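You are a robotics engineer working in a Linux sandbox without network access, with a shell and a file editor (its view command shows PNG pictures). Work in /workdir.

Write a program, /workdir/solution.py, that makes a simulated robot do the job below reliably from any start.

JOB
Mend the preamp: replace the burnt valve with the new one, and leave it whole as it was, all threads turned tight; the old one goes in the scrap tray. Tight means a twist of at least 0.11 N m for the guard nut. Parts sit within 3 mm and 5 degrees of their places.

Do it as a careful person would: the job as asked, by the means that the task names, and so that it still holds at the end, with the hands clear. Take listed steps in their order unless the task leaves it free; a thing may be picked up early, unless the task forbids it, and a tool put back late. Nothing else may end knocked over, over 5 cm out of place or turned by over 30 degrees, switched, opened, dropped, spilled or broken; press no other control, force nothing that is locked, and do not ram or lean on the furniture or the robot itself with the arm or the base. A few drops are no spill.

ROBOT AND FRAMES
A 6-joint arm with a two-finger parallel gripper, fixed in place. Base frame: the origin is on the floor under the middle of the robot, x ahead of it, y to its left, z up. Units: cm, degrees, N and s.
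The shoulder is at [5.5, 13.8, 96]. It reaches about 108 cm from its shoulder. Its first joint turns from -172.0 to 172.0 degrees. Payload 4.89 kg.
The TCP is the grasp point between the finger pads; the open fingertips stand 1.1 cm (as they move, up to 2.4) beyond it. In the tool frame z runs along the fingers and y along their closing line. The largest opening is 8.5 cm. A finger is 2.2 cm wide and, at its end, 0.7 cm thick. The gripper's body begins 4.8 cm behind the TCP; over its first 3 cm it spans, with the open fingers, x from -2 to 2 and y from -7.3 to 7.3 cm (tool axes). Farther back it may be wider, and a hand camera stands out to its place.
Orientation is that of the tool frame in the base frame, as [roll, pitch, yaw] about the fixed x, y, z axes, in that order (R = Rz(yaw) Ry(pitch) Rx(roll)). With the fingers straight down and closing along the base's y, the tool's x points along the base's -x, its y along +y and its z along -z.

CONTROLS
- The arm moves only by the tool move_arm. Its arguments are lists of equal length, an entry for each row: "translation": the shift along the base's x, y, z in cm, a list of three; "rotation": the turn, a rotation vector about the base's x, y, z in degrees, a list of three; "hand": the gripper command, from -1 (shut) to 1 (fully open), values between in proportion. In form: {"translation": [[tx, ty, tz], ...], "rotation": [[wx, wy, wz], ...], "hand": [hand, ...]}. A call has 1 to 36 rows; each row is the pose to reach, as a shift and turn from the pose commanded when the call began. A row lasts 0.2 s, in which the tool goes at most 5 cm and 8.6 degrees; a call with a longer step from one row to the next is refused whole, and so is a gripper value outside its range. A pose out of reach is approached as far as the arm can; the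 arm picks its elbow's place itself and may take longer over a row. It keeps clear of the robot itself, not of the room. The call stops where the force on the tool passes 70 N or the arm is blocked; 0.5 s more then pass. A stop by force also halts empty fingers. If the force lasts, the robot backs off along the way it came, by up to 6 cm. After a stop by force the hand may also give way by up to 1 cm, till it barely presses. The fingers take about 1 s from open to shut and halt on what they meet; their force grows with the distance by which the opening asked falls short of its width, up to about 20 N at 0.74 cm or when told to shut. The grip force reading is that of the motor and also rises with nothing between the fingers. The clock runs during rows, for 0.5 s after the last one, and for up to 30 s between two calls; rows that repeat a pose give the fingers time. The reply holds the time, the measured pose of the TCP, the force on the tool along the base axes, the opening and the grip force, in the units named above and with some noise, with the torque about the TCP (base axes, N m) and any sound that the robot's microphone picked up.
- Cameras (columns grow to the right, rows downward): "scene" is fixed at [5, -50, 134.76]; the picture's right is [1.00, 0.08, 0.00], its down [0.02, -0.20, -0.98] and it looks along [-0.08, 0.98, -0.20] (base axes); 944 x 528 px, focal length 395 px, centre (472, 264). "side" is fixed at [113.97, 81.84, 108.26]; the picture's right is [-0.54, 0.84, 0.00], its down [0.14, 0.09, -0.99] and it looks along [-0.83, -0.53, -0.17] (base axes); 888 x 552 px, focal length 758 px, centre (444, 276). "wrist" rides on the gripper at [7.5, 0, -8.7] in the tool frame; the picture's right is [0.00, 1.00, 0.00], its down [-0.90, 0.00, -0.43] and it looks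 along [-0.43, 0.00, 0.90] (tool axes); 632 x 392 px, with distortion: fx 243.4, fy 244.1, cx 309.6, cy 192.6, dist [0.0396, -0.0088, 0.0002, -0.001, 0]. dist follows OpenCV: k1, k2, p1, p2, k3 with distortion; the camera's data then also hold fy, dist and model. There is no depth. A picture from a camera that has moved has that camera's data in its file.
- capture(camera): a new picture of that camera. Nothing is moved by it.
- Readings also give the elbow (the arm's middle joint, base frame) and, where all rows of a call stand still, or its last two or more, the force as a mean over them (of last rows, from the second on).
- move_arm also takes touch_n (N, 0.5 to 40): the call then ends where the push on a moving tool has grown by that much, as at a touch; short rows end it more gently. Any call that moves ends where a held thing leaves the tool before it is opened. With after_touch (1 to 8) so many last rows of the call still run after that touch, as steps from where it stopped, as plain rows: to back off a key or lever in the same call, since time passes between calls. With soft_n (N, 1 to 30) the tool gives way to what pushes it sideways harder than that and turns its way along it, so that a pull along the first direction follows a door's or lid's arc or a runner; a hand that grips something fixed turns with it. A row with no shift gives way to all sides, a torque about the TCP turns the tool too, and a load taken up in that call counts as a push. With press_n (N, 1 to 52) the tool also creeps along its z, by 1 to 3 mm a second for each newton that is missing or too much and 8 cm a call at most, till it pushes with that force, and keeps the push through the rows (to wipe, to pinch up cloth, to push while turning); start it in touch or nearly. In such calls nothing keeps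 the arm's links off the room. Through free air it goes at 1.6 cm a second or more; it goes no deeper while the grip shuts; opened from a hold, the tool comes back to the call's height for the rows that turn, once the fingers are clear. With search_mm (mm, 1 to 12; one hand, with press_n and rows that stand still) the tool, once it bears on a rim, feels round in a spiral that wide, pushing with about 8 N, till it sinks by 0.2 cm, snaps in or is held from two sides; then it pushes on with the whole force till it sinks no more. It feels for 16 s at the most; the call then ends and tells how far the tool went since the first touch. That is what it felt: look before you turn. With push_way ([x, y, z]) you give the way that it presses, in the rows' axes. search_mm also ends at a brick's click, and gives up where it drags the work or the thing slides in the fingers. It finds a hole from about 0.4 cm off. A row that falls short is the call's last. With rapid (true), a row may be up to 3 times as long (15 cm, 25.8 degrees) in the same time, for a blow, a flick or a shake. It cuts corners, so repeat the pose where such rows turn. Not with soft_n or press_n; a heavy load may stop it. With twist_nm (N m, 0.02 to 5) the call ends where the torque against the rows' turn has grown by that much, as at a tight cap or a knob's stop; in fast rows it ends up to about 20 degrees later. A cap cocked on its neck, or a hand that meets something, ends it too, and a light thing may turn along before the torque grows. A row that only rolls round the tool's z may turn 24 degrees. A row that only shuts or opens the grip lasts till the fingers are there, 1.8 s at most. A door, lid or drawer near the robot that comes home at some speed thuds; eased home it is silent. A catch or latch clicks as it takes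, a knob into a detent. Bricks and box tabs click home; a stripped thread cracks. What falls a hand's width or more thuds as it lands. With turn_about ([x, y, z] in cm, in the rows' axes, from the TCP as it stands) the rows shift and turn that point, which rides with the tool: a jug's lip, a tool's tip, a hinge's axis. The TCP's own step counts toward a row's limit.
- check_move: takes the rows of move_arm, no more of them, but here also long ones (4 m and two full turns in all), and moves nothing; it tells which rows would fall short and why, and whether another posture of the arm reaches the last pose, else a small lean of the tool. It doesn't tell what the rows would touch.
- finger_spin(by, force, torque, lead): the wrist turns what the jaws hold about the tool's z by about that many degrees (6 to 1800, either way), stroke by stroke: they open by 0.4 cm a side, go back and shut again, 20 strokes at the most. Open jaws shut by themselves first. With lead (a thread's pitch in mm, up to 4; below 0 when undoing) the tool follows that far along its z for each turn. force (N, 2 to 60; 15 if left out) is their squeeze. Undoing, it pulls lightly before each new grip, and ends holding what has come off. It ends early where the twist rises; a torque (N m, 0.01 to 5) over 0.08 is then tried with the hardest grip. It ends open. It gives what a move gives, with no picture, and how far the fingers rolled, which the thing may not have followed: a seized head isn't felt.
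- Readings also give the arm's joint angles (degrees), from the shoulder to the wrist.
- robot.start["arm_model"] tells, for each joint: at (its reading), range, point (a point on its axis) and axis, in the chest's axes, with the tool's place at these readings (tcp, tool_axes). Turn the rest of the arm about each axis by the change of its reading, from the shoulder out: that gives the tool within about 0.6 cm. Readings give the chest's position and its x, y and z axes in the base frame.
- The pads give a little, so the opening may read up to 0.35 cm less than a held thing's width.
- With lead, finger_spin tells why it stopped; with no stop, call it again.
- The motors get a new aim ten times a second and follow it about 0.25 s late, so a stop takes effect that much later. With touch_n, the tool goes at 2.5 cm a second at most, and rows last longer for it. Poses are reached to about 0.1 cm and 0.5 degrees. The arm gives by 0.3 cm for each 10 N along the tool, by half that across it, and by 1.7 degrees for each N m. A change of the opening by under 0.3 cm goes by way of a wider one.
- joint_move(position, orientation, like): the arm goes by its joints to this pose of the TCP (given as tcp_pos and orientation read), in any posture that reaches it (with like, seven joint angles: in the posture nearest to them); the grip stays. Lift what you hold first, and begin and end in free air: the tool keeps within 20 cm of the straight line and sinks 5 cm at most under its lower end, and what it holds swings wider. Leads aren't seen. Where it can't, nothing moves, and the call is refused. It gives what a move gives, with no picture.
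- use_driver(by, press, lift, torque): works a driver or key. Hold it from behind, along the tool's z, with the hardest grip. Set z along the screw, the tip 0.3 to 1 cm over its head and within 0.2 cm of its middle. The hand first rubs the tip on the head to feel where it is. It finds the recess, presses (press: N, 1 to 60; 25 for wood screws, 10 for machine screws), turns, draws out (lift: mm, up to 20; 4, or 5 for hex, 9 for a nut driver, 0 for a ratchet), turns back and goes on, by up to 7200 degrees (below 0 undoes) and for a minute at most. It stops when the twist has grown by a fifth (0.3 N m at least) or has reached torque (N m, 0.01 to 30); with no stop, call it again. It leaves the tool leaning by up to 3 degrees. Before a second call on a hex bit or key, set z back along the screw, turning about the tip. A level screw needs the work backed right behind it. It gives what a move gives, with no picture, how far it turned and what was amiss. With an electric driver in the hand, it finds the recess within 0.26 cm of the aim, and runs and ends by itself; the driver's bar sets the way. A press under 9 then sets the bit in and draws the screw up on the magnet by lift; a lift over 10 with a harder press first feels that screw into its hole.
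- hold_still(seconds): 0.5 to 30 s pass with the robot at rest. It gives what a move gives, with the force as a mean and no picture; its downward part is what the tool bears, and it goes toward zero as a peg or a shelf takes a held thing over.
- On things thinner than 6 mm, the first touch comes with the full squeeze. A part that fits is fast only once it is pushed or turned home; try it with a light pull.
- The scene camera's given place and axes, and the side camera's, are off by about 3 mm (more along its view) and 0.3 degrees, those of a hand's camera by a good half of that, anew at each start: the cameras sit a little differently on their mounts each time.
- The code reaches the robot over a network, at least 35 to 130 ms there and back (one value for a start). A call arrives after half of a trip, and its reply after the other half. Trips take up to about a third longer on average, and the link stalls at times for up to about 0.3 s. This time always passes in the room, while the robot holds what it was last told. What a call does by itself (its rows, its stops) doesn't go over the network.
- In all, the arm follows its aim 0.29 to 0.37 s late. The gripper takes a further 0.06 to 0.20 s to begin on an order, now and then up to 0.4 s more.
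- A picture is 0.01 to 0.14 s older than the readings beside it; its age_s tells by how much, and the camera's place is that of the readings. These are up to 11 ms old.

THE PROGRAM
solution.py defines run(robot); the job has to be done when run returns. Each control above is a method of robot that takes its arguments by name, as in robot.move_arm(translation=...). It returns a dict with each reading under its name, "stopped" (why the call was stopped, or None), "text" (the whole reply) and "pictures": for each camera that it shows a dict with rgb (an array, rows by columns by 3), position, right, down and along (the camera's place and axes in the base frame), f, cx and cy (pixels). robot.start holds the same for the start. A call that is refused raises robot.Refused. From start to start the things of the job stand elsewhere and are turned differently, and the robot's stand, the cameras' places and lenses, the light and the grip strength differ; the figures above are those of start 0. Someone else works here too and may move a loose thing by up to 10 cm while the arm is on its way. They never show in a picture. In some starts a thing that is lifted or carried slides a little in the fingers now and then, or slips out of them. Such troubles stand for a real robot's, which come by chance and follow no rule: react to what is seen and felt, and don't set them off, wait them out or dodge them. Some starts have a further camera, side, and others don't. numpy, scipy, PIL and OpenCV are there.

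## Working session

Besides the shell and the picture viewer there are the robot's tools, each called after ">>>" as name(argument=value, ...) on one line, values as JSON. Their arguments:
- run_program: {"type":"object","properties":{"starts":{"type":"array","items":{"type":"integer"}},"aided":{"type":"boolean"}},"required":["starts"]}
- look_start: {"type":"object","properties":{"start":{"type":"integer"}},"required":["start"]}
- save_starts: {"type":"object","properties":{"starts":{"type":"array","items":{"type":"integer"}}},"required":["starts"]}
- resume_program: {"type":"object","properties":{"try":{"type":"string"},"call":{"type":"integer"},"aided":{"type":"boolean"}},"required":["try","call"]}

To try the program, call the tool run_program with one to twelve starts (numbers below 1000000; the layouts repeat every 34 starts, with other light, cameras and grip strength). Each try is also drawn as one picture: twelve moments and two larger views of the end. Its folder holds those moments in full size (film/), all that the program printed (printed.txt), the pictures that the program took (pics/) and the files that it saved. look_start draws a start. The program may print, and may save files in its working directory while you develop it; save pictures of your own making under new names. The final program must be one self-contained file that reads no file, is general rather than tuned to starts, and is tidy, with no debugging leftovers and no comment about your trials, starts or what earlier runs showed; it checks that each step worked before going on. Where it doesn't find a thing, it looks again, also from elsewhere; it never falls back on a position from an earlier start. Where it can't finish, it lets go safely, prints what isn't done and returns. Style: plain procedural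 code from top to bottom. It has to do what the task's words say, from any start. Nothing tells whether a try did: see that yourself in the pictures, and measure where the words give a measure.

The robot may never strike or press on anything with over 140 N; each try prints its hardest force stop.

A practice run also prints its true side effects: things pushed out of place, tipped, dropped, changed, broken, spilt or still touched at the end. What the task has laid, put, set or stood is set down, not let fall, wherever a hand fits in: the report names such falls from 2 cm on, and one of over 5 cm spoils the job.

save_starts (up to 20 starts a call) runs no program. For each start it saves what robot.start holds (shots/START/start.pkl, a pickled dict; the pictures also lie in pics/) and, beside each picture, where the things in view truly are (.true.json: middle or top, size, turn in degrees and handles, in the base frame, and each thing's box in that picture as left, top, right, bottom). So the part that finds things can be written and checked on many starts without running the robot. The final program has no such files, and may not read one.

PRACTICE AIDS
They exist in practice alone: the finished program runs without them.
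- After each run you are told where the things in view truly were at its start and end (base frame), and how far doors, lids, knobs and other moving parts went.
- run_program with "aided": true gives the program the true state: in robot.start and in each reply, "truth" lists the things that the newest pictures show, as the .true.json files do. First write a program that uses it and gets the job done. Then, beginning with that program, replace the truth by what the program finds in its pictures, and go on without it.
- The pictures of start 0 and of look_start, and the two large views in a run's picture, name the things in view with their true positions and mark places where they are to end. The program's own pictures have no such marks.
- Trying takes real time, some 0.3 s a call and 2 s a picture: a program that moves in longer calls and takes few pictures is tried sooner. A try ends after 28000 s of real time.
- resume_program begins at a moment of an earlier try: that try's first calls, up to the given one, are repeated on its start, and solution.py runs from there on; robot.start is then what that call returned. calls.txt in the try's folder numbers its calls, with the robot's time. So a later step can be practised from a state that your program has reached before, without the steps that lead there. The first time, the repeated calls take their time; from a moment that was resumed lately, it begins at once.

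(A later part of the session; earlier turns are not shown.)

```bash
cd /workdir && cat src/40_find.py src/50_hold.py
```

```text
# ---------------------------------------------------------------- finding things

def share(pic, colour, points, pose):
    """Of these points of a thing that are in clear view, the part that shows this colour; a half if none is in view."""
    uv = project(pic, placed(np.array(points, float), pose))[None]
    return (sample(coloured(pic, colour), uv).sum() + 1) / (sample(pic["clear"], uv).sum() + 2) if len(points) else 0.5


def patches(pic, name, ground, count=3):
    """Poses at which a patch of the thing's colour and size shows in a picture, with their scores."""
    colour, length, width, height, middle = LOOKS[kind(name)]
    cell = min(0.3, width / 8)
    place, R = camera(pic)
    drop = place[2] - S["bench"] - ground - height
    grid = level_grid(place + drop * (R[:, 2] * [0.6, 0.6, 0] - UP), min(1.2 * drop, 50), cell)
    mask = sample(coloured(pic, colour), project(pic, grid))
    if name in LIES and not ground:
        mask *= on_map(np.maximum(S["was bare"], (height_map(2) > 0) & (height_map(0) == 0)), grid)
    stamp = level_grid(np.zeros(3), cell * np.ceil((np.hypot(length, width) / 2 + 1) / cell), cell)
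    yaws, scores = np.arange(0, 180, 6) if length != width else [0], []
    for yaw in yaws:
        x, y, _ = np.abs(stamp @ spin_z(yaw)).transpose(2, 0, 1)
        beyond = np.maximum(x - length / 2, y - width / 2) if length != width else np.hypot(x, y) - width / 2
        inside, band = beyond < 0, (beyond > 0) & (beyond < 1)
        kernel = np.float32(inside / inside.sum() - band / band.sum())
        scores.append(cv2.filter2D(mask, -1, kernel, borderType=cv2.BORDER_CONSTANT))
    score, best, poses = np.max(scores, 0), np.argmax(scores, 0), []
    for _ in range(count):
        at = np.unravel_index(score.argmax(), score.shape)
        if score[at] < 0.15:
            break
        for yaw in yaws[best[at]] + np.array([0, 180] if middle.any() else [0]):
            poses.append((score[at], np.r_[grid[at] - height * UP - spin_z(yaw) @ middle, yaw]))
        score[np.linalg.norm(grid - grid[at], axis=2) < width] = 0
    return poses


def closed_preamps(pic):
    """Poses of the closed preamp, with their merit, from each two brass spots that could be its nuts."""
    mask = cv2.morphologyEx(coloured(pic, "brass").astype(np.uint8), cv2.MORPH_CLOSE, np.ones((3, 3)))
    _, _, stats, centres = cv2.connectedComponentsWithStats(mask)
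    spots = [ray(pic, centres[k]) for k in np.argsort(-stats[:, 4])[1:15] if stats[k, 4] >= 8]
    lid = [(x, y, GUARD_TOP) for x in (-1.5, 0, 1.5) for y in (-1.5, 0, 1.5)]
    deck = [(x, y, CHASSIS_TOP) for x in range(-11, 5) for y in (-3.3, 3.3)]
    found = []
    for a, b in permutations(spots, 2):
        drop = 2 * STUD_X / np.linalg.norm(b - a)
        foot = camera(pic)[0] + drop * (a + b) / 2 - (NUT_TOP - 0.2) * UP
        pose = np.r_[foot, np.degrees(np.arctan2(b[1] - a[1], b[0] - a[0]))]
        if 10 < drop < 70 and share(pic, "dark", lid, pose) > 0.6:
            pose, merit = fit([pic], shape_of("preamp"), pose, free=(0, 1, 2, 3), reaches=(3, 2, 1.5))
            found.append((merit + share(pic, "red", deck, pose), pose))
    return found


def right_way_round(pic, name, pose):
    """A penalty for taking one end of the holder or the preamp for the other."""
    if name == "holder":
        angle = np.arange(24) * np.pi / 12
        ring = np.stack([HOLE_SPACING + 1.05 * np.cos(angle), 1.05 * np.sin(angle), HOLDER_TOP + 0 * angle], 1)
        return -sample(pic["tones"], project(pic, placed(ring, pose))[None])[0].std(0).sum()
    if name == "preamp":
        return -share(pic, "red", [(x, y, 8) for x in (-10, -9, -8) for y in (-1, 0, 1)], pose)
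    return 0.0


def measure(pics, name, pose, reaches=(5, 3, 2, 1.5)):
    return fit(pics, shape_of(name), pose, free=(0, 1) if is_round(name) else (0, 1, 3), reaches=reaches)


def best(fits):
    return max(fits, key=lambda item: item[1])


def refine(pics, name, pose):
    """The best of the fits that start from a pose, from a rough fit, and from small changes of that."""
    rough, _ = measure(pics, name, pose, reaches=(8, 5, 3))
    nudges = [(0, 0, 0), (0, 0.2, 0), (0, -0.2, 0), (0, 0, 1.2), (0, 0, -1.2)] + [(x, 0, 0) for x in (-0.9, -0.55, -0.2, 0.2, 0.55, 0.9)]
    starts = [np.r_[placed(np.array([x, y, 0]), rough), rough[3] + yaw] for x, y, yaw in nudges]
    return best(measure(pics, name, start, reaches=(3, 2, 1.5)) for start in (pose, *starts))


def sightings(pic, name, ground=0.0):
    """Poses at which a picture seems to show a thing, with their scores, the likeliest first."""
    found = []
    for score, pose in patches(pic, name, ground):
        pose, merit = measure([pic], name, pose, reaches=(6, 4, 2, 1.5))
        if merit > 0.3:
            found.append((score + merit + right_way_round(pic, name, pose), pose))
    return sorted(found, key=lambda item: -item[0])


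def is_there(pics, name, pose, merit):
    """Whether a fitted pose agrees with the pictures in its edges and its colour."""
    colour, length, width, height, middle = LOOKS[kind(name)]
    face = middle + level_grid(UP, 0.44, 0.04).reshape(-1, 3) * [length, width, height]
    shares = [share(pic, colour, face[in_sight(shape_of(name), eye_of(pic, pose), face, 0)], pose) for pic in pics]
    by_edges = merit > 0.56 and np.mean(shares) > 0.35 and name != "preamp"
    by_colour = merit > 0.42 and np.mean(shares) > 0.65 and (name == "preamp" or name in LIES or "valve" in name)
    return by_edges or by_colour


def inspect(name, pose, yaws):
    """Measure a thing from close above the pose; None if it is not there."""
    for _ in range(2):
        if name == "preamp":
            pics = [look_at(name, pose, pose[3] + np.array([90, -90, 60, -60, 120, -120]), 6.5, 18),
                    look_at(name, pose, pose[3] + np.array([0, 180]), 5.5, 18)]
        else:
            pics = [look_at(name, placed(LOOKS[kind(name)][4], pose), yaws)]
        found, merit = refine(pics, name, pose)
        if name == "holder":
            other = np.r_[placed(np.array([HOLE_SPACING, 0, 0]), found), found[3] + 180]
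            if right_way_round(pics[0], name, other) > right_way_round(pics[0], name, found):
                found, merit = refine(pics, name, other)
        if not is_there(pics, name, found, merit):
            return None
        if np.linalg.norm(found[:2] - pose[:2]) < 1.5:
            break
        pose = found
    return found


def overviews(name, last):
    """Pictures in which to seek a thing: round its last place first, if it has one."""
    if last is not None:
        for turned in (0, 90, 180):
            yield look_at(name, last, heading() + turned, ahead=5, height=28)
    yield from look_outs(name)


def locate(name, yaws=None):
    """Bring a thing's pose up to date; if it is not at its last place, seek it.

    The preamp's pose is first measured from many sides, so it is kept while later pictures agree with it.
    """
    yaws = heading() if yaws is None else yaws
    last = WHERE.get(name)
    found = None if last is None else inspect(name, last, yaws)
    views, tried = overviews(name, last), []
    while found is None:
        pic = next(views, None)
        if pic is None:
            raise Lost(name) if name in SEATS else GiveUp(f"the {name} was not found")
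        seen = [pose for _, pose in sightings(pic, name) if last is None or np.linalg.norm(pose[:2] - last[:2]) < 25]
        for pose in [pose for pose in seen if name != "preamp" or abs(wrap(pose[3] - last[3])) < 90][:2]:
            if found is None and sum(np.linalg.norm(pose[:2] - old[:2]) < 2 for old in tried) < 2:
                tried.append(pose)
                found = inspect(name, pose, yaws)
    if name in SEATS:
        found[3] = last[3] + wrap(found[3] - last[3], 180)
    if name == "preamp":
        play = 0.2 if "guard" in FITTED else 0.1
        if np.linalg.norm(found[:2] - last[:2]) < play and abs(wrap(found[3] - last[3])) < 1:
            found = last
    WHERE[name] = found
    return found


def fallen_sightings(pic, name, spot, radius):
    """Sightings near a spot of a part in any way that it can lie, on the bench, the holder or the preamp, the likeliest first."""
    found, built = [], height_map(0)
    for way in [None] + [way for way in TOPPLED if name.endswith(way.split(" ", 1)[1])]:
        LIES[name] = way
        for ground in (0, HOLDER_TOP, CHASSIS_TOP, GUARD_TOP)[:3 + ("guard" in FITTED)]:
            for score, pose in sightings(pic, name, ground):
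                far = np.linalg.norm(pose[:2] - spot[:2])
                if far < radius and abs(on_map(built, pose[None, None, :3]).item() - ground) < 0.3:
                    found.append((score - 0.02 * far - 0.3 * (ground > 0), way, pose))
    return sorted(found, key=lambda item: -item[0])


def upside_down(name, pose):
    """Whether a standing shield, seen aslant, lacks the hole in its top, or a standing guard lets the shut fingers in."""
    if name == "shield":
        pic = look_at("preamp", pose, heading(), ahead=2)
        return fit([pic], dict(shape_of(name), rounds=[]), pose, free=(0, 1), reaches=(3, 1.5))[1] < 0.6
    fingers(0)
    travel(*viewpoint(pose, pose[3] + np.array([0, 180]), 0, 0))
    touched = descend(pose[:3] + 8 * UP, step=0.3, touch_n=2)
    rise()
    return not touched


def cap_first(pic, pose):
    """The pose of the lying new valve, pointing to the end with the mirror cap, which shows the stronger contrasts."""
    end = level_grid(UP, 1, 0.1).reshape(-1, 3) * [0.5, 0.7, 1.6] + [1.7, 0, 0]
    return max((pose, pose + [0, 0, 0, 180]), key=lambda way: sample(pic["tones"], project(pic, placed(end, way))[None])[0].std(0).sum())


def find_fallen(name, spot):
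    """Seek a part round a spot and note how it lies; its pose, pointing as nearly as it can like the spot's."""
    tried = []
    for pic in overviews("preamp", spot):
        for _, _, rough in fallen_sightings(pic, name, spot, 35)[:4]:
            if sum(np.linalg.norm(rough[:2] - old[:2]) < 2 for old in tried) > 2:
                continue
            close = look_at("preamp", rough, heading() + 90 * len(tried), height=rough[2] - S["bench"] + 14)
            tried.append(rough)
            for _, LIES[name], pose in fallen_sightings(close, name, rough, 4)[:1]:
                pose, merit = refine([close], name, pose)
                if is_there([close], name, pose, merit):
                    pose[3] = spot[3] + (0 if is_round(name) else wrap(pose[3] - spot[3], 180))
                    if kind(name) in ("guard", "shield", "inverted guard", "inverted shield"):
                        LIES[name] = "inverted " + name if upside_down(name, pose) else None
                    return cap_first(close, pose) if kind(name) == "lying new valve" else pose
    raise GiveUp(f"the {name} was not found after it fell")


def still_there(name):
    """Whether a thing has stayed at its place, seen from where the hand is."""
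    pose, merit = measure([look(name)], name, WHERE[name], reaches=(3, 2, 1.5))
    return merit > 0.35 and np.linalg.norm(pose[:2] - WHERE[name][:2]) < 0.4


def in_tray():
    """Whether the burnt valve shows against the blue inside of the tray."""
    pose = locate("tray")
    inside = level_grid(UP, 1, 0.05).reshape(-1, 3) * [3.8, 2.8, 1.5]
    return share(look_at("tray", pose, heading(), ahead=1), "warm", inside, pose) > 0.025


def find_preamp():
    """Find the closed preamp, learn the bench's height from it, and true up the camera's mounting on it."""
    for pic in look_outs("preamp"):
        merit, pose = max(closed_preamps(pic), key=lambda item: item[0], default=(0, None))
        if merit < 0.95:
            continue
        S["bench"] = pose[2] + 1
        pics = [look_at("preamp", pose, pose[3] + np.array([90, -90]), ahead=6, height=27)]
        merit, pose = max(closed_preamps(pics[0]), key=lambda item: item[0], default=(0, None))
        if merit < 0.95:
            continue
        S["bench"] = pose[2] + 0.5
        for yaw, ahead, height in ((180, 4, 25), (180, 3, 0), (135, 4, 18), (90, 7.5, 0), (45, 4, 18), (0, 4, 25), (0, 3, 0)):
            pics.append(look_at("preamp", pose, pose[3] + yaw + np.array([0, 180]), ahead, height))
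        shape = shape_of("preamp")
        pose, _ = fit(pics, shape, pose, reaches=(8, 6, 4, 3), mount=True)
        if min(fit([pic], shape, pose, reaches=(1.5,))[1] for pic in pics) < 0.4:
            MOUNT[:] = 0
            continue
        fingers(0)
        travel(pose[:3], S["R"])
        if move(pose[:3] + (GUARD_TOP + 1.2) * UP, step=0.15, touch_n=2):
            pose[2] = S["bench"] = measured()[0][2] - 2.4 - GUARD_TOP
            WHERE["preamp"], _ = fit(pics, shape, pose, reaches=(6, 4, 3, 2, 1.5, 1.5), mount=True)
        rise()
        fingers(8.5)
        if "preamp" in WHERE:
            S.update({"middle": WHERE["preamp"][:3], "was bare": 0})
            return
    raise GiveUp("the preamp was not found")

# ---------------------------------------------------------------- handling parts

def grip_pose(name, foot, yaw, lean):
    """The tool pose that has the middle of the pads on a part's axis."""
    R = pointing(yaw, lean)
    return foot[:3] + (PARTS[kind(name)]["grip"] - 1.4) * UP - 1.4 * R[:, 2], R


def wrist_points(p, R):
    """Points on the axes of the wrist's housings and of the forearm's end."""
    ahead, across, _ = spin_z(posture(p, R)[1]).T
    centre = p - S["hand"] * R[:, 2]
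    corner = centre + S["wrist"] * unit(np.cross(across, R[:, 2]))
    return np.array([centre, (centre + corner) / 2] + [corner - a * across - b * ahead for a, b in
                                                       ((0, 0), (5, 0), (10, 0), (15, 0), (14, 6), (14, 12), (14, 18))])


def clearance(points, foot):
    """Least distance from points to the known things, save those that the part at this foot stands on or is."""
    least = np.inf
    for name, pose in WHERE.items():
        local, own = ((q - pose[:3]) @ spin_z(pose[3]) for q in (points, foot[:3]))
        for low, high in solids(shape_of(name)):
            if (own[:2] < low[:2]).any() or (own[:2] > high[:2]).any():
                least = min(least, np.linalg.norm(local - np.clip(local, low, high), axis=1).min())
    return least


def grip_cost(name, foot, yaw, lean):
    """How poorly a grip suits: without bound if it is out of reach or if the hand has no room."""
    part = PARTS[kind(name)]
    p, R = grip_pose(name, foot, yaw, lean)
    if not reachable(p + 1.2 * UP, R, 0.15) or clearance(wrist_points(p, R), foot) < 6:
        return np.inf
    hand = hand_points(part["width"]) @ R.T
    top = np.r_[p[:2], S["bench"] + NUT_TOP + 1.2 + part["grip"]]
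    room = min(clearance(within_reach(q, R) + hand, foot) for q in (p, (p + top) / 2))
    return np.inf if room < 0.2 else 0.6 * np.linalg.norm(within_reach(top, R) - top) + 3 * max(0, 1.5 - room)


def choose_grip(name, stations):
    """A lean that suits all stations (foot, yaws in order of liking), and the first one's yaw."""
    most = PARTS[kind(name)]["lean"]
    least, choice = np.inf, None
    for lean in [S["lean"]] if S["load"] else [most * k / 6 for k in sorted(range(-6, 7), key=abs)]:
        total = 1.4 * abs(lean) / most
        if total < least:
            picks = [min((grip_cost(name, foot, yaw, lean) + 0.01 * rank, yaw) for rank, yaw in enumerate(yaws))
                     for foot, yaws in stations]
            total += sum(pick[0] for pick in picks)
            if total < least:
                least, choice = total, (lean, picks[0][1])
    if choice is None:
        raise GiveUp(f"there is no way to get at the {name} or its place")
    return choice


def any_yaw(first):
    return first + np.array(sorted(range(-165, 181, 15), key=abs))


def straddle(name, foot, yaw, lean):
    """Bring the open fingers down on both sides of a part; whether the way was free."""
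    p, R = grip_pose(name, foot, yaw, lean)
    travel(p, R)
    fingers(PARTS[kind(name)]["width"] + 2)
    if descend(p + 0.3 * UP):
        rise()
        return False
    settle(p, R)
    return True


def centre(name, foot, yaw):
    """Shut the fingers on a round part crosswise to the grip that is to follow; where that leaves its foot."""
    lean, across = choose_grip(name, [(foot, yaw + np.array([90, -90, 60, -60, 0]))])
    if not straddle(name, foot, across, lean):
        return foot
    fingers(0)
    at, axes = measured()
    fingers(PARTS[kind(name)]["width"] + 2)
    return foot + (at - foot) @ axes[:, 1] * axes[:, 1] * [1, 1, 0]


def take_up(name, foot, lean):
    """Shut the fingers on a part, and if it is held, note where it sits in them."""
    width = PARTS[kind(name)]["width"]
    if abs(fingers(0) - width) > 0.4:
        fingers(width + 2)
        rise()
        return False
    at, axes = measured()
    S.update(load=name, lean=lean, foot=(foot[:3] - at) @ axes * [1, 0, 1], upright=pointing(0, lean).T)
    S["stocked"] &= name != "new valve"
    WHERE.pop(name, None)
    FITTED.discard(name)
    return True


def load_foot():
    at, axes = measured()
    return at + axes @ S["foot"]


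def release():
    width, S["load"] = PARTS[kind(S["load"])]["width"], None
    fingers(width + 1.6)
    rise()


def set_down(foot, yaw, highest=1.1, ground=None):
    """Stand the load at a place and let go, provided that it meets its ground there, at about the right height."""
    R = pointing(yaw, S["lean"])
    p = foot[:3] - R @ S["foot"]
    travel(p, R)
    touched = ground and descend(np.r_[p[:2], max(p[2] + 1.2, S["bench"] + 6.5)])
    if not ground or still_there(ground):
        touched = touched or descend(p + 1.2 * UP) or move(p - 2 * UP, step=0.15, touch_n=2)
        if touched and load_foot()[2] - foot[2] <= highest:
            release()
            return True
    rise()
    return False


def room_map(free):
    """A map of how far each place is from the nearest one that is not free."""
    framed = cv2.copyMakeBorder(free.astype(np.uint8), 1, 1, 1, 1, cv2.BORDER_CONSTANT, value=0)
    return 0.5 * cv2.distanceTransform(framed, cv2.DIST_L2, 5)[1:-1, 1:-1]


def places(room, name, refused=()):
    """Places where a part fits on the bench, led by those that are roomy and near the preamp, yet out of the hand's way."""
    radius, grid = radius_of(name), bench_grid()
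    reach = np.linalg.norm((grid - S["base"])[..., :2], axis=2)
    cost = np.linalg.norm(grid - WHERE["preamp"][:3], axis=2) + 8 * np.maximum(0, radius + 4 - room) + np.maximum(0, reach - 80)
    for tall in (WHERE["preamp"][:3], placed(np.array([-9, 0, 0]), WHERE["preamp"]), WHERE["holder"][:3], WHERE["tray"][:3]):
        cost += 4 * np.maximum(0, 14 - np.linalg.norm(grid - tall, axis=2))
    good = (room > radius + 0.5) & (reach > 45) & (reach < 87)
    for place in refused:
        good &= np.linalg.norm(grid - place, axis=2) > radius + 10
    return grid[good][cost[good].argsort()]


def free_place(name, refused=()):
    """Look for a place for a part; a nut leaves the best one for the guard."""
    for pic in look_outs(None):
        room = room_map(bare_bench(pic))
        kept = places(room, "guard")[:1] if kind(name) == "nut" and "guard" in FITTED else []
        for place in places(room, name, [*kept, *refused]):
            return place
    raise GiveUp(f"there is no bare place for the {name}")


def work_place(name, pose):
    """A pose for a fallen part that points to where the hand can lean far: over bare bench, or out over its edge."""
    bare = S["was bare"] * (height_map(1) == 0) * (np.linalg.norm(bench_grid() - pose[:3], axis=2) < radius_of(name) + 3)
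    for looks, pic in enumerate(look_outs(None)):
        bare = np.maximum(bare, bare_bench(pic))
        room = room_map(bare)
        bench = cv2.fillConvexPoly(0 * bare, cv2.convexHull(np.argwhere(room > 2)[:, ::-1].astype(np.int32)), 1)
        air = room_map(bare + 1 - bench)
        for place in places(room, name)[::5] if looks else []:
            for yaw in posture(place, pointing(0))[1] + np.array([120, -120, 145, -145, 100, -100]):
                beside = place + np.array([[6], [12]]) * spin_z(yaw)[:, 0]
                if on_map(air, beside[None]).min() > 5 - 0.6 * looks and all(
                        grip_cost(name, place + z * UP, yaw + swing + 180 * (lean < 0), lean) < np.inf
                        for lean, z in ((45, -1), (-45, 1)) for swing in (-10, 10)):
                    return np.r_[place, yaw]
    raise GiveUp(f"there is no room to stand the {name} up")


def resting_place(name, refused=()):
    """Where a part stands while it is off the preamp: the burnt valve in the tray, on its near side if that is far off."""
    if name != "burnt valve":
        return free_place(name, refused)
    middle = locate("tray")[:3] + TRAY_FLOOR * UP
    return middle - np.clip((np.linalg.norm((middle - S["base"])[:2]) - 90) / 4, 0, 1.8) * outward(middle)


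def put_aside(place=None):
    """Stand the load at its resting place, and note where, with the tool's yaw."""
    name, refused = S["load"], []
    for highest in (1.1, 1.1, 1.6):
        if place is None:
            place = resting_place(name, refused)
        _, yaw = choose_grip(name, [(place, any_yaw(heading()[0]))])
        if set_down(place, yaw, highest, "tray" if name == "burnt valve" else None):
            if name != "burnt valve":
                WHERE[name] = np.r_[place, yaw]
            return
        refused.append(place)
        place = None
    raise GiveUp(f"the {name} could not be set down")


def stand_at(pose, yaw):
    """Set the load down at a pose, or else anywhere."""
    name = S["load"]
    if set_down(pose, yaw, highest=2.5):
        WHERE[name] = pose
    else:
        put_aside()


def tip_over(name, pose):
    """Give a part a quarter turn that raises the end to which its pose points.

    The hand leans by 45 degrees toward that end to take it, and rolls half round to set it down.
    Its camera is on the low side where the grip is high.
    """
    _, length, width, height, _ = LOOKS[kind(name)]
    along, lean = spin_z(pose[3])[:, 0], 45 if height <= length else -45
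    yaw = pose[3] + 180 * (lean < 0)
    pads = pose[:3] + max(length / 2 - 1.5, 0.3) * along + max(height - 1.5, 1.7) * UP
    foot = pads - (PARTS[kind(name)]["grip"] - 1.4) * UP
    if straddle(name, foot, yaw, lean) and take_up(name, pose[:3] + height / 2 * UP - length / 2 * along, -lean):
        stand_at(pose + [0, 0, 0, 180], yaw + 180)


def handhold(name, pose, goal):
    """A grip from above on a fallen part that also suits the goal: its foot, lean and yaw; None if the hand has no room."""
    yaws = any_yaw(pose[3]) if is_round(name) else pose[3] + np.array([0, 180])
    for part_of_length in (0,) if is_round(name) else (0, 0.15, -0.15, 0.3, -0.3):
        foot = placed(np.array([part_of_length * LOOKS[kind(name)][1], 0, 0]), pose)
        try:
            return foot, *choose_grip(name, [(foot, yaws), (goal, any_yaw(0))])
        except GiveUp:
            continue
    return None


def drag(name, pose):
    """Press lightly on a part with the shut fingers, and draw it the way that gives it the most room."""
    _, length, width, height, _ = LOOKS[kind(name)]
    body = placed(level_grid(UP / 2, 0.5, 0.125).reshape(-1, 3) * [length, width, height], pose)
    top, choices = pose[:3] + (height + 2.4) * UP, []
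    for bearing in range(0, 360, 15):
        way = spin_z(bearing)[:, 0]
        rooms = [clearance(body + far * way, pose) for far in (0, 1, 2.5, 5)]
        if min(rooms) > rooms[0] - 0.2 and on_map(S["was bare"], (body + 7 * way)[None]).mean() > 0.8:
            choices += [(rooms[-1], way, R) for R in map(pointing, bearing + np.array([0, 180, 90, -90])) if all(
                reachable(p, R) and clearance(p + hand_points(0) @ R.T, pose) > 0.1 for p in (top, top + 4 * way))]
    if not choices:
        raise GiveUp(f"there is no way to get at the {name}")
    _, way, R = max(choices, key=lambda item: item[0])
    travel(top, R)
    fingers(0)
    descend(top + 1.5 * UP)
    move(top - 0.8 * UP, step=0.15, touch_n=2.5)
    send(straight(S["p"] + 4 * way, R, step=0.3), press_n=4)
    rise()


def bring_out(name, pose, goal):
    """Lift a fallen part and set it down at the goal, the burnt valve in the tray; if it is hemmed in, drag it a little way."""
    grip = handhold(name, pose, goal)
    if grip is None:
        return drag(name, pose)
    foot, lean, yaw = grip
    if straddle(name, foot, yaw, lean) and take_up(name, pose, lean):
        if name == "burnt valve":
            return put_aside(goal[:3])
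        stand_at(goal, goal[3] + (0 if is_round(name) else yaw - pose[3]))


def lead_shift():
    """How far the load stands from its seat, taken at the face that meets the preamp first."""
    lead = PARTS[kind(S["load"])]["lead"] * UP
    return load_foot() + measured()[1] @ S["upright"] @ lead - lead - seat(S["load"])[:3]


def tap(R, aim, height):
    """From this height, lower the load till it touches, aimed that far beside its seat; how far from the seat it stands."""
    lead = PARTS[kind(S["load"])]["lead"] * UP
    settle(seat(S["load"])[:3] + aim + lead + height * UP, R, S["foot"] + S["upright"] @ lead)
    move(S["p"] - (height + 1) * UP, step=0.1, touch_n=2.5)
    return lead_shift()


def follow_slide(R):
    """Note how far the load has slid in the fingers: the shield by sight, other parts by a light touch beside their seat."""
    name, part = S["load"], PARTS[kind(S["load"])]
    if name != "shield":
        slide = part["missed"] - tap(R, 0.5 * R[:, 1], lead_shift()[2])[2]
        move(S["p"] + 0.3 * UP)
    else:
        move(rest=2)
        pic, pose = look(name), np.r_[load_foot(), 0]
        found, merit = best(fit([pic], shape_of(name), pose + [0, 0, z, 0], free=(1, 2), reaches=(3, 2, 1.5), feet=True)
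                            for z in np.arange(-1.6, 1.3, 0.4))
        slide = found[2] - pose[2] if merit > 0.45 and abs(found[2] - pose[2]) > 0.2 else 0
    S["foot"] = S["foot"] + slide * S["upright"] @ UP


def push_home(force):
    """Ease the load where it binds and push it down, again if it ends higher than it was; whether it met a stop."""
    before = lead_shift()[2]
    for _ in range(4):
        move(S["p"] + GIVE * S["reading"]["force"], rest=1)
        touched = move(S["p"] - 1.2 * UP, step=0.1, touch_n=force)
        if lead_shift()[2] < before + 0.05:
            return touched
    return False


def feel_in(yaw):
    """Lower the load onto its seat, tapping round the likeliest places till it goes on; whether it went home."""
    name, part = S["load"], PARTS[kind(S["load"])]
    R = pointing(yaw, S["lean"])
    p = seat(name)[:3] - R @ S["foot"]
    travel(p, R)
    if descend(p + part["free"] * UP, step=0.4, touch_n=3):
        move(S["p"] + 0.4 * UP)
    if lead_shift()[2] > part["free"] + 1.5:
        return False
    S["loose"] |= name == "new valve"
    follow_slide(R)
    shifts = level_grid(np.zeros(3), 0.4, 0.02)
    spread = np.linalg.norm(shifts, axis=2)
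    belief = np.exp(-0.5 * (spread / 0.06) ** 2) + 0.06 * np.exp(-0.5 * (spread / 0.15) ** 2)
    for _ in range(18):
        aim = shifts.reshape(-1, 3)[(cv2.GaussianBlur(belief, (0, 0), 2.5) * (spread < part["seek"])).argmax()]
        shift = tap(R, aim, lead_shift()[2])
        snapped = name == "new valve" and not S["loose"]
        if snapped or shift[2] < (part["missed"] + part["on"]) / 2:
            return push_home(part["push"]) and (snapped or abs(lead_shift()[2] - part["on"]) < 0.3)
        if shift[2] > part["missed"] + 0.3:
            break
        belief *= 1 - 0.8 * np.exp(-(np.linalg.norm((shifts - shift)[..., :2], axis=2) / 0.07) ** 4)
        move(S["p"] + (max(0, part["missed"] - shift[2]) + 0.25) * UP)
    return False


def spin(by, **limit):
    """Turn the nut between the fingers, following its thread."""
    reading = note(S["robot"].finger_spin(by=by, force=20 if by < 0 else 15, lead=float(np.copysign(0.8, by)), **limit))
    S["width"] = PARTS["nut"]["width"] + 0.9
    return reading
```

```bash
cd /workdir && cat src/60_job.py
```

```text
# ---------------------------------------------------------------- the job

def yaws_on_preamp(name):
    """Nuts are held with the wrist in mid-range; for other parts the fingers close across the line of the studs."""
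    if kind(name) == "nut":
        return [posture(seat(name)[:3], pointing(0))[1]]
    return WHERE["preamp"][3] + np.array([0, 180])


def survey():
    find_preamp()
    locate("holder")
    locate("tray")


def grip_on_seat(name, stations=()):
    """Take hold of a part on the preamp, in a way that also suits these further stations; whether it is held."""
    lean, yaw = choose_grip(name, [(seat(name), yaws_on_preamp(name)), *stations])
    return straddle(name, seat(name), yaw, lean) and take_up(name, seat(name), lean)


def leave_on():
    if S["load"] == "new valve":
        S["bias"] = S["bias"] + 0.7 * (lead_shift() + GIVE * S["reading"]["force"]) * [1, 1, 0]
    FITTED.add(S["load"])
    release()


def lift_off():
    """Draw the load straight up from its seat; if it is stuck, leave it there."""
    name = S["load"]
    if move(S["p"] + 1.2 * UP, step=0.3, touch_n=PARTS[kind(name)]["pull"]):
        leave_on()
        raise GiveUp(f"the {name} is stuck")
    rise()


def unscrew(name):
    """If the load is a nut, turn it off its stud."""
    if kind(name) != "nut":
        return
    for _ in range(5):
        stopped = spin(-1800)["stopped"]
        if stopped:
            break
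    if "come off" not in (stopped or ""):
        leave_on()
        raise GiveUp(f"the {name} did not come off")
    fingers(0)
    S.update(lean=0, upright=pointing(0).T, foot=PARTS["nut"]["grip"] * UP)


def take_off(name):
    if name not in FITTED:
        return
    place = resting_place(name)
    for _ in range(3):
        locate("preamp")
        if grip_on_seat(name, [(place, any_yaw(yaws_on_preamp(name)[0]))]):
            break
    else:
        raise Lost(name)
    unscrew(name)
    lift_off()
    put_aside(place)
    if name in WHERE:
        locate(name)
    elif not in_tray():
        raise Lost(name)


def fetch(name):
    """Take a part from the bench, or the new valve from its holder."""
    thing = name if name in WHERE else "holder"
    for _ in range(4):
        pose = locate(thing, None if thing == "holder" else WHERE[name][3] + np.array([0, 180]))
        foot = pose[:3] + (HOLDER_FLOOR * UP if thing == "holder" else 0)
        yaws = pose[3] + np.array([0, 180]) if name == "guard" else any_yaw(yaws_on_preamp(name)[0] if thing == "holder" else pose[3])
        lean, yaw = choose_grip(name, [(foot, yaws), (seat(name), yaws_on_preamp(name))])
        travel(foot, pointing(yaw), rest=2)
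        if not still_there(thing):
            continue
        if thing not in ("guard", "holder"):
            foot = centre(name, foot, yaw)
        if straddle(name, foot, yaw, lean) and take_up(name, foot, lean):
            move(S["p"] + 1.2 * UP, step=0.3)
            return
    raise Lost(name)


def seen_on_seat(name):
    """Whether a part shows on its seat, seen from above it."""
    move(rest=2)
    pose, merit = measure([look("preamp")], name, seat(name), reaches=(4, 2, 1.5))
    return merit > 0.3 and np.linalg.norm(pose[:2] - seat(name)[:2]) < 0.4


def valve_is_loose():
    return "new valve" in FITTED and S["loose"]


def tighten(name):
    """Run a nut down its stud and turn it tight; the last, lower torques are for a grip that slips at the first."""
    yaw, lean, rolled = heading()[0], S["lean"], 0
    S["load"] = None
    FITTED.add(name)
    move(S["p"] + 0.05 * UP)
    for by, torque in ((270, 0.15), (900, 0.15), (900, 0.15), (720, 0.15), (540, 0.135), (540, 0.125)):
        reading = spin(by, torque=torque)
        rolled += abs(reading["fingers rolled"])
        if reading["stopped"]:
            break
        height = max(0.15, PARTS["nut"]["on"] - 0.08 * rolled / 360)
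        settle(*grip_pose(name, seat(name)[:3] + height * UP, yaw, lean))
    fingers(3.7)
    rise()
    if "torque" not in (reading["stopped"] or "") or rolled < 1500:
        raise GiveUp(f"the {name} did not turn down tight")


def put_on(name):
    take_off(name)
    locate("preamp")
    place = WHERE[name][:3] if name in WHERE else None
    fetch(name)
    for last_try in (False, True):
        _, yaw = choose_grip(name, [(seat(name), yaws_on_preamp(name))])
        travel(seat(name), pointing(yaw, S["lean"]), rest=2)
        if last_try or not still_there("preamp"):
            locate("preamp")
            _, yaw = choose_grip(name, [(seat(name), yaws_on_preamp(name))])
        if feel_in(yaw) and not valve_is_loose():
            break
        lift_off()
        if valve_is_loose():
            return put_aside(place)
        if last_try:
            put_aside(place)
            raise GiveUp(f"the {name} did not go on")
    S["loose"] = False
    if kind(name) == "nut":
        return tighten(name)
    leave_on()
    if not seen_on_seat(name):
        raise Lost(name)


def press_in(name):
    """Push a valve that has sprung loose till it snaps home, or else put it in afresh."""
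    if name in FITTED:
        locate("preamp")
        if not grip_on_seat(name):
            raise Lost(name)
        push_home(PARTS["valve"]["push"])
        leave_on()
    if name not in FITTED or valve_is_loose():
        put_on(name)


def retrieve(name):
    """Find a part that has left the fingers, and stand it upright on the bench; the burnt valve goes in the tray."""
    spot, goal = WHERE.pop(name, np.r_[measured()[0], heading()[0]]), None
    FITTED.discard(name)
    LIES.pop(name, None)
    if np.linalg.norm(spot[:2] - seat(name)[:2]) < 4:
        place = resting_place(name)
        if grip_on_seat(name, [(place, any_yaw(0))]):
            unscrew(name)
            lift_off()
            return put_aside(place)
    if name == "burnt valve" and in_tray():
        return
    for _ in range(16):
        pose = find_fallen(name, spot)
        if name != "burnt valve" and not LIES[name] and pose[2] < S["bench"] + 1 and handhold(name, pose, seat(name)):
            del LIES[name]
            WHERE[name] = pose
            return
        if name == "burnt valve":
            goal = np.r_[resting_place(name), pose[3] + 180]
        elif goal is None:
            goal = work_place(name, pose)
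        WHERE[name] = pose
        if LIES[name] and np.linalg.norm(pose[:3] - goal[:3]) < 2.5 and abs(wrap(pose[3] - goal[3])) < 15:
            tip_over(name, pose)
        else:
            bring_out(name, pose, goal)
        if name not in WHERE:
            return
        spot = WHERE.pop(name)
    raise GiveUp(f"the {name} could not be stood up again")


def persist(step, name):
    """Do a step, and after a mishap set things right and try it again."""
    lost = None
    for tries_left in range(5, -1, -1):
        try:
            if lost:
                retrieve(lost)
                lost = None
            return step(name)
        except Lost as part:
            lost = str(part)
        except GiveUp:
            if S["load"] or lost or tries_left < 3:
                raise
            rise()
    raise GiveUp(f"the {lost} keeps slipping")


def let_go():
    """Lower whatever is held till it stands on something, let go of it, and take the hand clear."""
    try:
        if S["load"]:
            rise()
            set_down(free_place(S["load"]), heading()[0], highest=np.inf)
    except (GiveUp, Lost, S["robot"].Refused):
        pass
    try:
        if S["load"]:
            S["load"] = None
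            descend(np.r_[S["p"][:2], S["bench"] + 2], step=0.4, touch_n=3)
        fingers(max(S["width"], S["reading"]["opening"] + 1))
        move([*S["p"][:2], max(S["p"][2], S["base"][2] + 8)], step=1.5)
    except (GiveUp, S["robot"].Refused):
        pass


def run(robot):
    S.update(robot=robot, width=8.5, load=None, stocked=True, loose=False, bias=0, wood=np.array([0.26, 0.58, 5.0]))
    covers = ("outer nut", "inner nut", "guard", "shield")
    FITTED.update(covers, ["burnt valve"])
    note(robot.start)
    learn_arm(robot.start)
    open_up, close_up = [(take_off, name) for name in covers], [(put_on, name) for name in covers[::-1]]
    steps, reworks = open_up + [(take_off, "burnt valve"), (put_on, "new valve")] + close_up, 0
    try:
        survey()
        while steps:
            persist(*steps[0])
            steps.pop(0)
            if valve_is_loose() and (press_in, "new valve") not in steps:
                steps, reworks = open_up + [(press_in, "new valve")] + close_up, reworks + 1
            if reworks > 6:
                raise GiveUp("the new valve keeps springing loose")
        print("Done: the new valve is in, the preamp is closed and tight, and the burnt valve is in the scrap tray.")
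    except (GiveUp, Lost, robot.Refused) as reason:
        left = "; ".join(f"{step.__name__.replace('_', ' ')} the {name}" for step, name in steps)
        print(f"Stopped: {reason}. Not done: {left}.")
    let_go()
```

```bash
cd /workdir && cp -r src src_038 && cat ed.py mk.sh dev/drop.py dev/log.py sm.py fl.py && ls runs | tail -15
```

```text
def sub(f,a,b):
    f='/workdir/'+f; s=open(f).read(); assert s.count(a)==1,(f,a,s.count(a)); open(f,'w').write(s.replace(a,b))
cd /workdir; (cat src/*.py; [ -n "$1" ] && echo "_RES=('runs/$1','$2')"; cat dev/log.py $3) > solution.py; python3 -m py_compile solution.py

# ---- dev: drops made by opening the fingers at a random moment of a carry
_rng = None; _D = dict(due=None, inside=0); _P = globals().get('_P', dict(nut=.4, guard=.6, shield=.6, valve=.6)); _SEEN = set()
_tu = take_up
def take_up(name, foot, lean):
    global _rng
    if _rng is None: _rng = np.random.default_rng(int(S['robot'].start['pictures']['wrist']['rgb'].sum()) + _SEED)
    r = _tu(name, foot, lean); key = (name, _D['step']); _D['due'] = None
    if r and not _D['inside'] and key not in _SEEN:
        _SEEN.add(key)
        if _rng.random() < _P[kind(name)]: _D['due'] = _rng.uniform(2, 8); _D['t0'] = S['reading']['t'] + 1e6 * (kind(name) == 'nut' and _D['step'] == 'take_off')
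    return r
_un = unscrew
def unscrew(name):
    _un(name)
    if kind(name) == 'nut': _D['t0'] = S['reading']['t'] + 1
_send = send
def send(poses, **stops):
    if S['load'] and _D['due'] is not None:
        t = S['reading']['t'] - _D['t0']; p = S['p']
        for k, (q, _) in enumerate(poses):
            t += max(.2, np.linalg.norm(q - p) / 2.5 * ('touch_n' in stops)); p = q
            if t > _D['due']:
                _D['due'] = None; w = PARTS[kind(S['load'])]['width']; rows = (poses + [poses[-1]] * 3)[:k + 3][-36:]
                note(S['robot'].move_arm(translation=[(p - S['p']).tolist() for p, _ in rows], rotation=[turn_vector(R @ S['R'].T).tolist() for _, R in rows],
                     hand=[-1.0] * (len(rows) - 3) + [(w + 1.2) / 4.25 - 1] * 3, **stops))
                L('!!! DROP', S['load'], 'at', (load_foot() - WHERE['preamp'][:3]) @ spin_z(WHERE['preamp'][3]))
                S['width'] = w + 1.2; _send([(S['p'], S['R'])] * 2); _send([(S['p'] + UP, S['R'])])
                name, S['load'] = S['load'], None; S['width'] = 0
                raise Lost(name)
    return _send(poses, **stops)
_rt = retrieve
def retrieve(name):
    _D['inside'] = 1
    try: return _rt(name)
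    finally: _D['inside'] = 0
_ps = persist
def persist(step, name):
    _D['step'] = step.__name__; _ps(step, name)
_SEED = 3


# ---- dev logging
import pickle, sys, time
np.set_printoptions(precision=2, suppress=True, linewidth=200)
_LOG = open('log.txt', 'w'); _T = {}; _K = {}
def L(*a):
    print(f"{S['reading']['t']:7.1f}", *a, file=_LOG, flush=True)
def _f(v):
    if isinstance(v, dict): return 'pic'
    if isinstance(v, (list, tuple)): return '[' + ' '.join(_f(x) for x in v[:6]) + ']'
    if isinstance(v, np.ndarray): return 'R' if v.ndim > 1 else str(v[:6])
    return f'{v:.2f}' if isinstance(v, float) else str(v)
def _wrap(name, args=True):
    fn = globals()[name]
    def w(*a, **k):
        S['depth'] = S.get('depth', 0) + 1
        try: r = fn(*a, **k)
        finally: S['depth'] -= 1
        L('  ' * S['depth'] + name, *(map(_f, a[:1] if not args else a)), '->', _f(r)); return r
    globals()[name] = w
for _n in 'locate still_there straddle take_up set_down free_place feel_in seen_on_seat unscrew tighten retrieve find_preamp is_there find_fallen upside_down tip_over bring_out in_tray centre work_place drag'.split(): _wrap(_n)
for _n in 'inspect choose_grip'.split(): _wrap(_n, False)
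_look = look
def look(wanted=None):
    pic = _look(wanted); got = _C.last
    S['npic'] = S.get('npic', 0) + 1; tag = f"{S['npic']:03d}_{str(wanted).split()[-1]}"; truth = got.get('truth')
    pickle.dump(dict(pic={k: v for k, v in pic.items() if k not in ('light', 'tones')}, truth=truth, mount=MOUNT.copy(), where=dict(WHERE), fitted=set(FITTED), lies=dict(LIES), bench=S.get('bench'), wood=S['wood'], bare=np.packbits(np.asarray(S.get('was bare', 0)) > 0),
                     r={k: v for k, v in S['reading'].items() if k not in ('pictures', 'truth')}), open(tag + '.pkl', 'wb'))
    ex = ''
    at, axes = measured()
    for t in truth or []:
        c = np.array(t.get('centre', t.get('top', [0, 0, 0]))); n = t['name']
        if S['load'] and kind(S['load']) == n.split()[-1] and np.linalg.norm(c - at) < 4.5:
            ex += f" inhand {(c - at) @ axes} foot {S['foot']} tilt {t.get('tilt')}"
        elif n in ('valve preamp', 'valve holder', 'scrap tray', 'scrap'):
            if n in _K and np.linalg.norm(c - _K[n]) > .25: ex += f' MOVED {n} {_K[n]} {c}'
            _K[n] = c
    L('      pic', tag, ex)
    return pic
_note = note
def note(r):
    _note(r); st = (r['stopped'] or '')[:90] if 'stopped' in r else ''
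    if 'as much as was asked' in (r.get('stopped') or ''): st = 'TOUCH'
    if st or r.get('heard') or 'fingers rolled' in r:
        L('      *', st, r.get('heard', ''), r['tcp_pos'], r['orientation'], 'F', r['force'], 'w', r['opening'], r.get('fingers rolled', ''),
          ('foot ' + str(lead_shift())) if S.get('load') and np.linalg.norm(load_foot() - seat(S['load'])[:3]) < 7 else '')
    return r
_run = run
def run(robot):
    t0 = time.time()
    try: _run(robot)
    except Exception as e:
        import traceback; L('!!! CRASH', traceback.format_exc()); print('CRASH', repr(e))
    finally:
        L('END', MOUNT, S.get('bench')); print('t', S['reading']['t'], 'real', round(time.time() - t0))
_share = share
def share(pic, colour, points, pose):
    v = _share(pic, colour, points, pose)
    if {'is_there','in_tray','upside_down'} & set((sys._getframe(1).f_code.co_name, sys._getframe(2).f_code.co_name)): L('        share', colour, round(float(v), 2), len(points))
    return v
import os
class _Count:
    def __init__(s, rb): s.rb = rb; s.n = 0; s.Refused = rb.Refused; s.start = rb.start
    def __getattr__(s, k):
        fn = getattr(s.rb, k)
        def w(*a, **kw):
            s.n += 1; s.last = fn(*a, **kw); return s.last
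        return w
_RES = globals().get('_RES')
def _step(name):
    fn = globals()[name]
    def w(*a):
        global _RES
        key = (a[0].__name__ + ':' + a[1]) if a else name
        if _RES:
            if key != _RES[1]: return
            d = pickle.load(open(f'/workdir/{_RES[0]}/state_{key}.pk', 'rb')); _RES = None
            S.update(d['S']); WHERE.clear(); WHERE.update(d['W']); FITTED.clear(); FITTED.update(d['F']); MOUNT[:] = d['M']; LIES.update(d.get('LI', {})); _C.n = d['n']
        else:
            move()
        pickle.dump(dict(S={k: v for k, v in S.items() if k not in ('robot', 'reading', 'dbg', 'depth')}, W=WHERE, LI=LIES, F=FITTED, M=MOUNT, n=_C.n), open(f'state_{key}.pk', 'wb'))
        L('=== STEP', key, 'call', _C.n, 'real', round(time.time() - _T0))
        return fn(*a)
    globals()[name] = w
for _n in 'survey persist'.split(): _step(_n)
for _c in (GiveUp, Lost):
    _c.__init__ = lambda s, m: (L('!!!', type(s).__name__, m), Exception.__init__(s, m))[1]
_fs = follow_slide
def follow_slide(R):
    f = S['foot']; _fs(R); L('    follow_slide', f, S['foot'])
_measure = measure
def measure(pics, name, pose, **k):
    r = _measure(pics, name, pose, **k)
    if sys._getframe(1).f_code.co_name in ('still_there', 'seen_on_seat'): L('        measure', name, r[0] - pose, round(float(r[1]), 2))
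    return r
_refine = refine
def refine(pics, name, pose):
    r = _refine(pics, name, pose); L('        refine', name, r[0] - pose, round(float(r[1]), 2)); return r
_fsi = fallen_sightings
def fallen_sightings(pic, name, spot, radius):
    r = _fsi(pic, name, spot, radius)
    tr = [(t['centre'], t['yaw'], t['tilt']) for t in _C.last.get('truth') or [] if t['name'].split()[-1] == name.split()[-1] and np.linalg.norm(np.array(t['centre'][:2]) - spot[:2]) < 25 and (t['name'] == name or 'valve' not in name)]
    L('        fallen', [f'{s:.2f} {w} {p.round(1)}' for s, w, p in r[:4]], 'TRUE', tr); return r
_run2 = run
def run(robot):
    global _C, _T0
    _C = _Count(robot); _T0 = time.time()
    if 'arm_model' not in robot.start: robot.start.update({k: v for k, v in pickle.load(open('/workdir/shots/0/start.pkl', 'rb')).items() if k == 'arm_model'})
    _run2(_C)
"""compact summary of runs"""
import sys,re,glob,numpy as np
for d in sys.argv[1:]:
    out=[]; cur=''
    for l in open(d+'/log.txt'):
        t=l.split()[0] if l.split() else ''
        if 'STEP' in l:
            out.append(cur); k=l.split('STEP')[1].split(' call')[0].strip(); cur=f" | {k.replace('take_off:','-').replace('put_on:','+').replace(' nut','').replace(' valve','')}"
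        elif '!!!' in l: cur+=f' [{t} '+l.split('!!!')[1].strip()[:60]+']'
        elif 'MOVED' in l: cur+=' '+l[l.index('MOVED'):].strip()
        elif 'follow_slide' in l:
            a,b=re.findall(r'\[(.*?)\]',l); cur+=f" s{float(b.split()[2])-float(a.split()[2]):+.2f}"
        elif 'TOUCH' in l and 'foot [' in l and '+' in cur[:5]:
            f=re.search(r'foot \[(.*?)\]',l).group(1).split(); cur+=f" {float(f[2]):.2f}".replace('0.','.')+('S' if 'snap' in l else '')+('P' if 'pop' in l else '')
        elif re.search(r'\*.*(thud|crack|pop)',l) and 'burnt' not in cur: cur+=f' <{t} '+re.search(r'thud|crack|pop',l).group(0)+'>'
        elif re.search(r'(straddle|take_up|set_down|still_there|seen_on_seat|feel_in) .*-> False',l): cur+=f' !{re.search("straddle|take_up|set_down|still_there|seen_on_seat|feel_in",l).group(0)}@{t}'
        elif re.search(r'inspect .*-> None',l): cur+=f' ?{l.split()[2]}@{t}'
        elif 'END' in l: cur+=f' END {t}'
    print(d[5:],''.join(out)+cur)
import sys,re
for d in sys.argv[1:]:
    print('#####',d); on=False; first=True
    for l in open(d+'/log.txt'):
        if '!!!' in l: on=True; first=True
        if 'STEP' in l: on=False
        if not on: continue
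        l=re.sub(r'\s+',' ',l.strip()).replace('[ ','[')
        if 'fallen [' in l:
            if first: print('       ',l[l.index('TRUE'):][:150]); first=False
        elif re.search(r'!!!|find_fallen|upside_down|tip_over|bring_out|in_tray|work_place|drag|-> False|retrieve',l) and 'is_there' not in l and 'Lost' not in l:
            l=re.sub(r'(find_fallen|tip_over|bring_out|upside_down|straddle|take_up|set_down|drag) .*->',r'\1',l).replace(' None',''); print('  ',l[:90]); first=first or bool(re.search('tip_over|bring_out|drag',l))
036_start78
036_start81
036_start83
036_start85
037_start70
038_start10
038_start11
038_start13
038_start14
038_start15
038_start16
038_start17
038_start18
038_start19
038_start9
```

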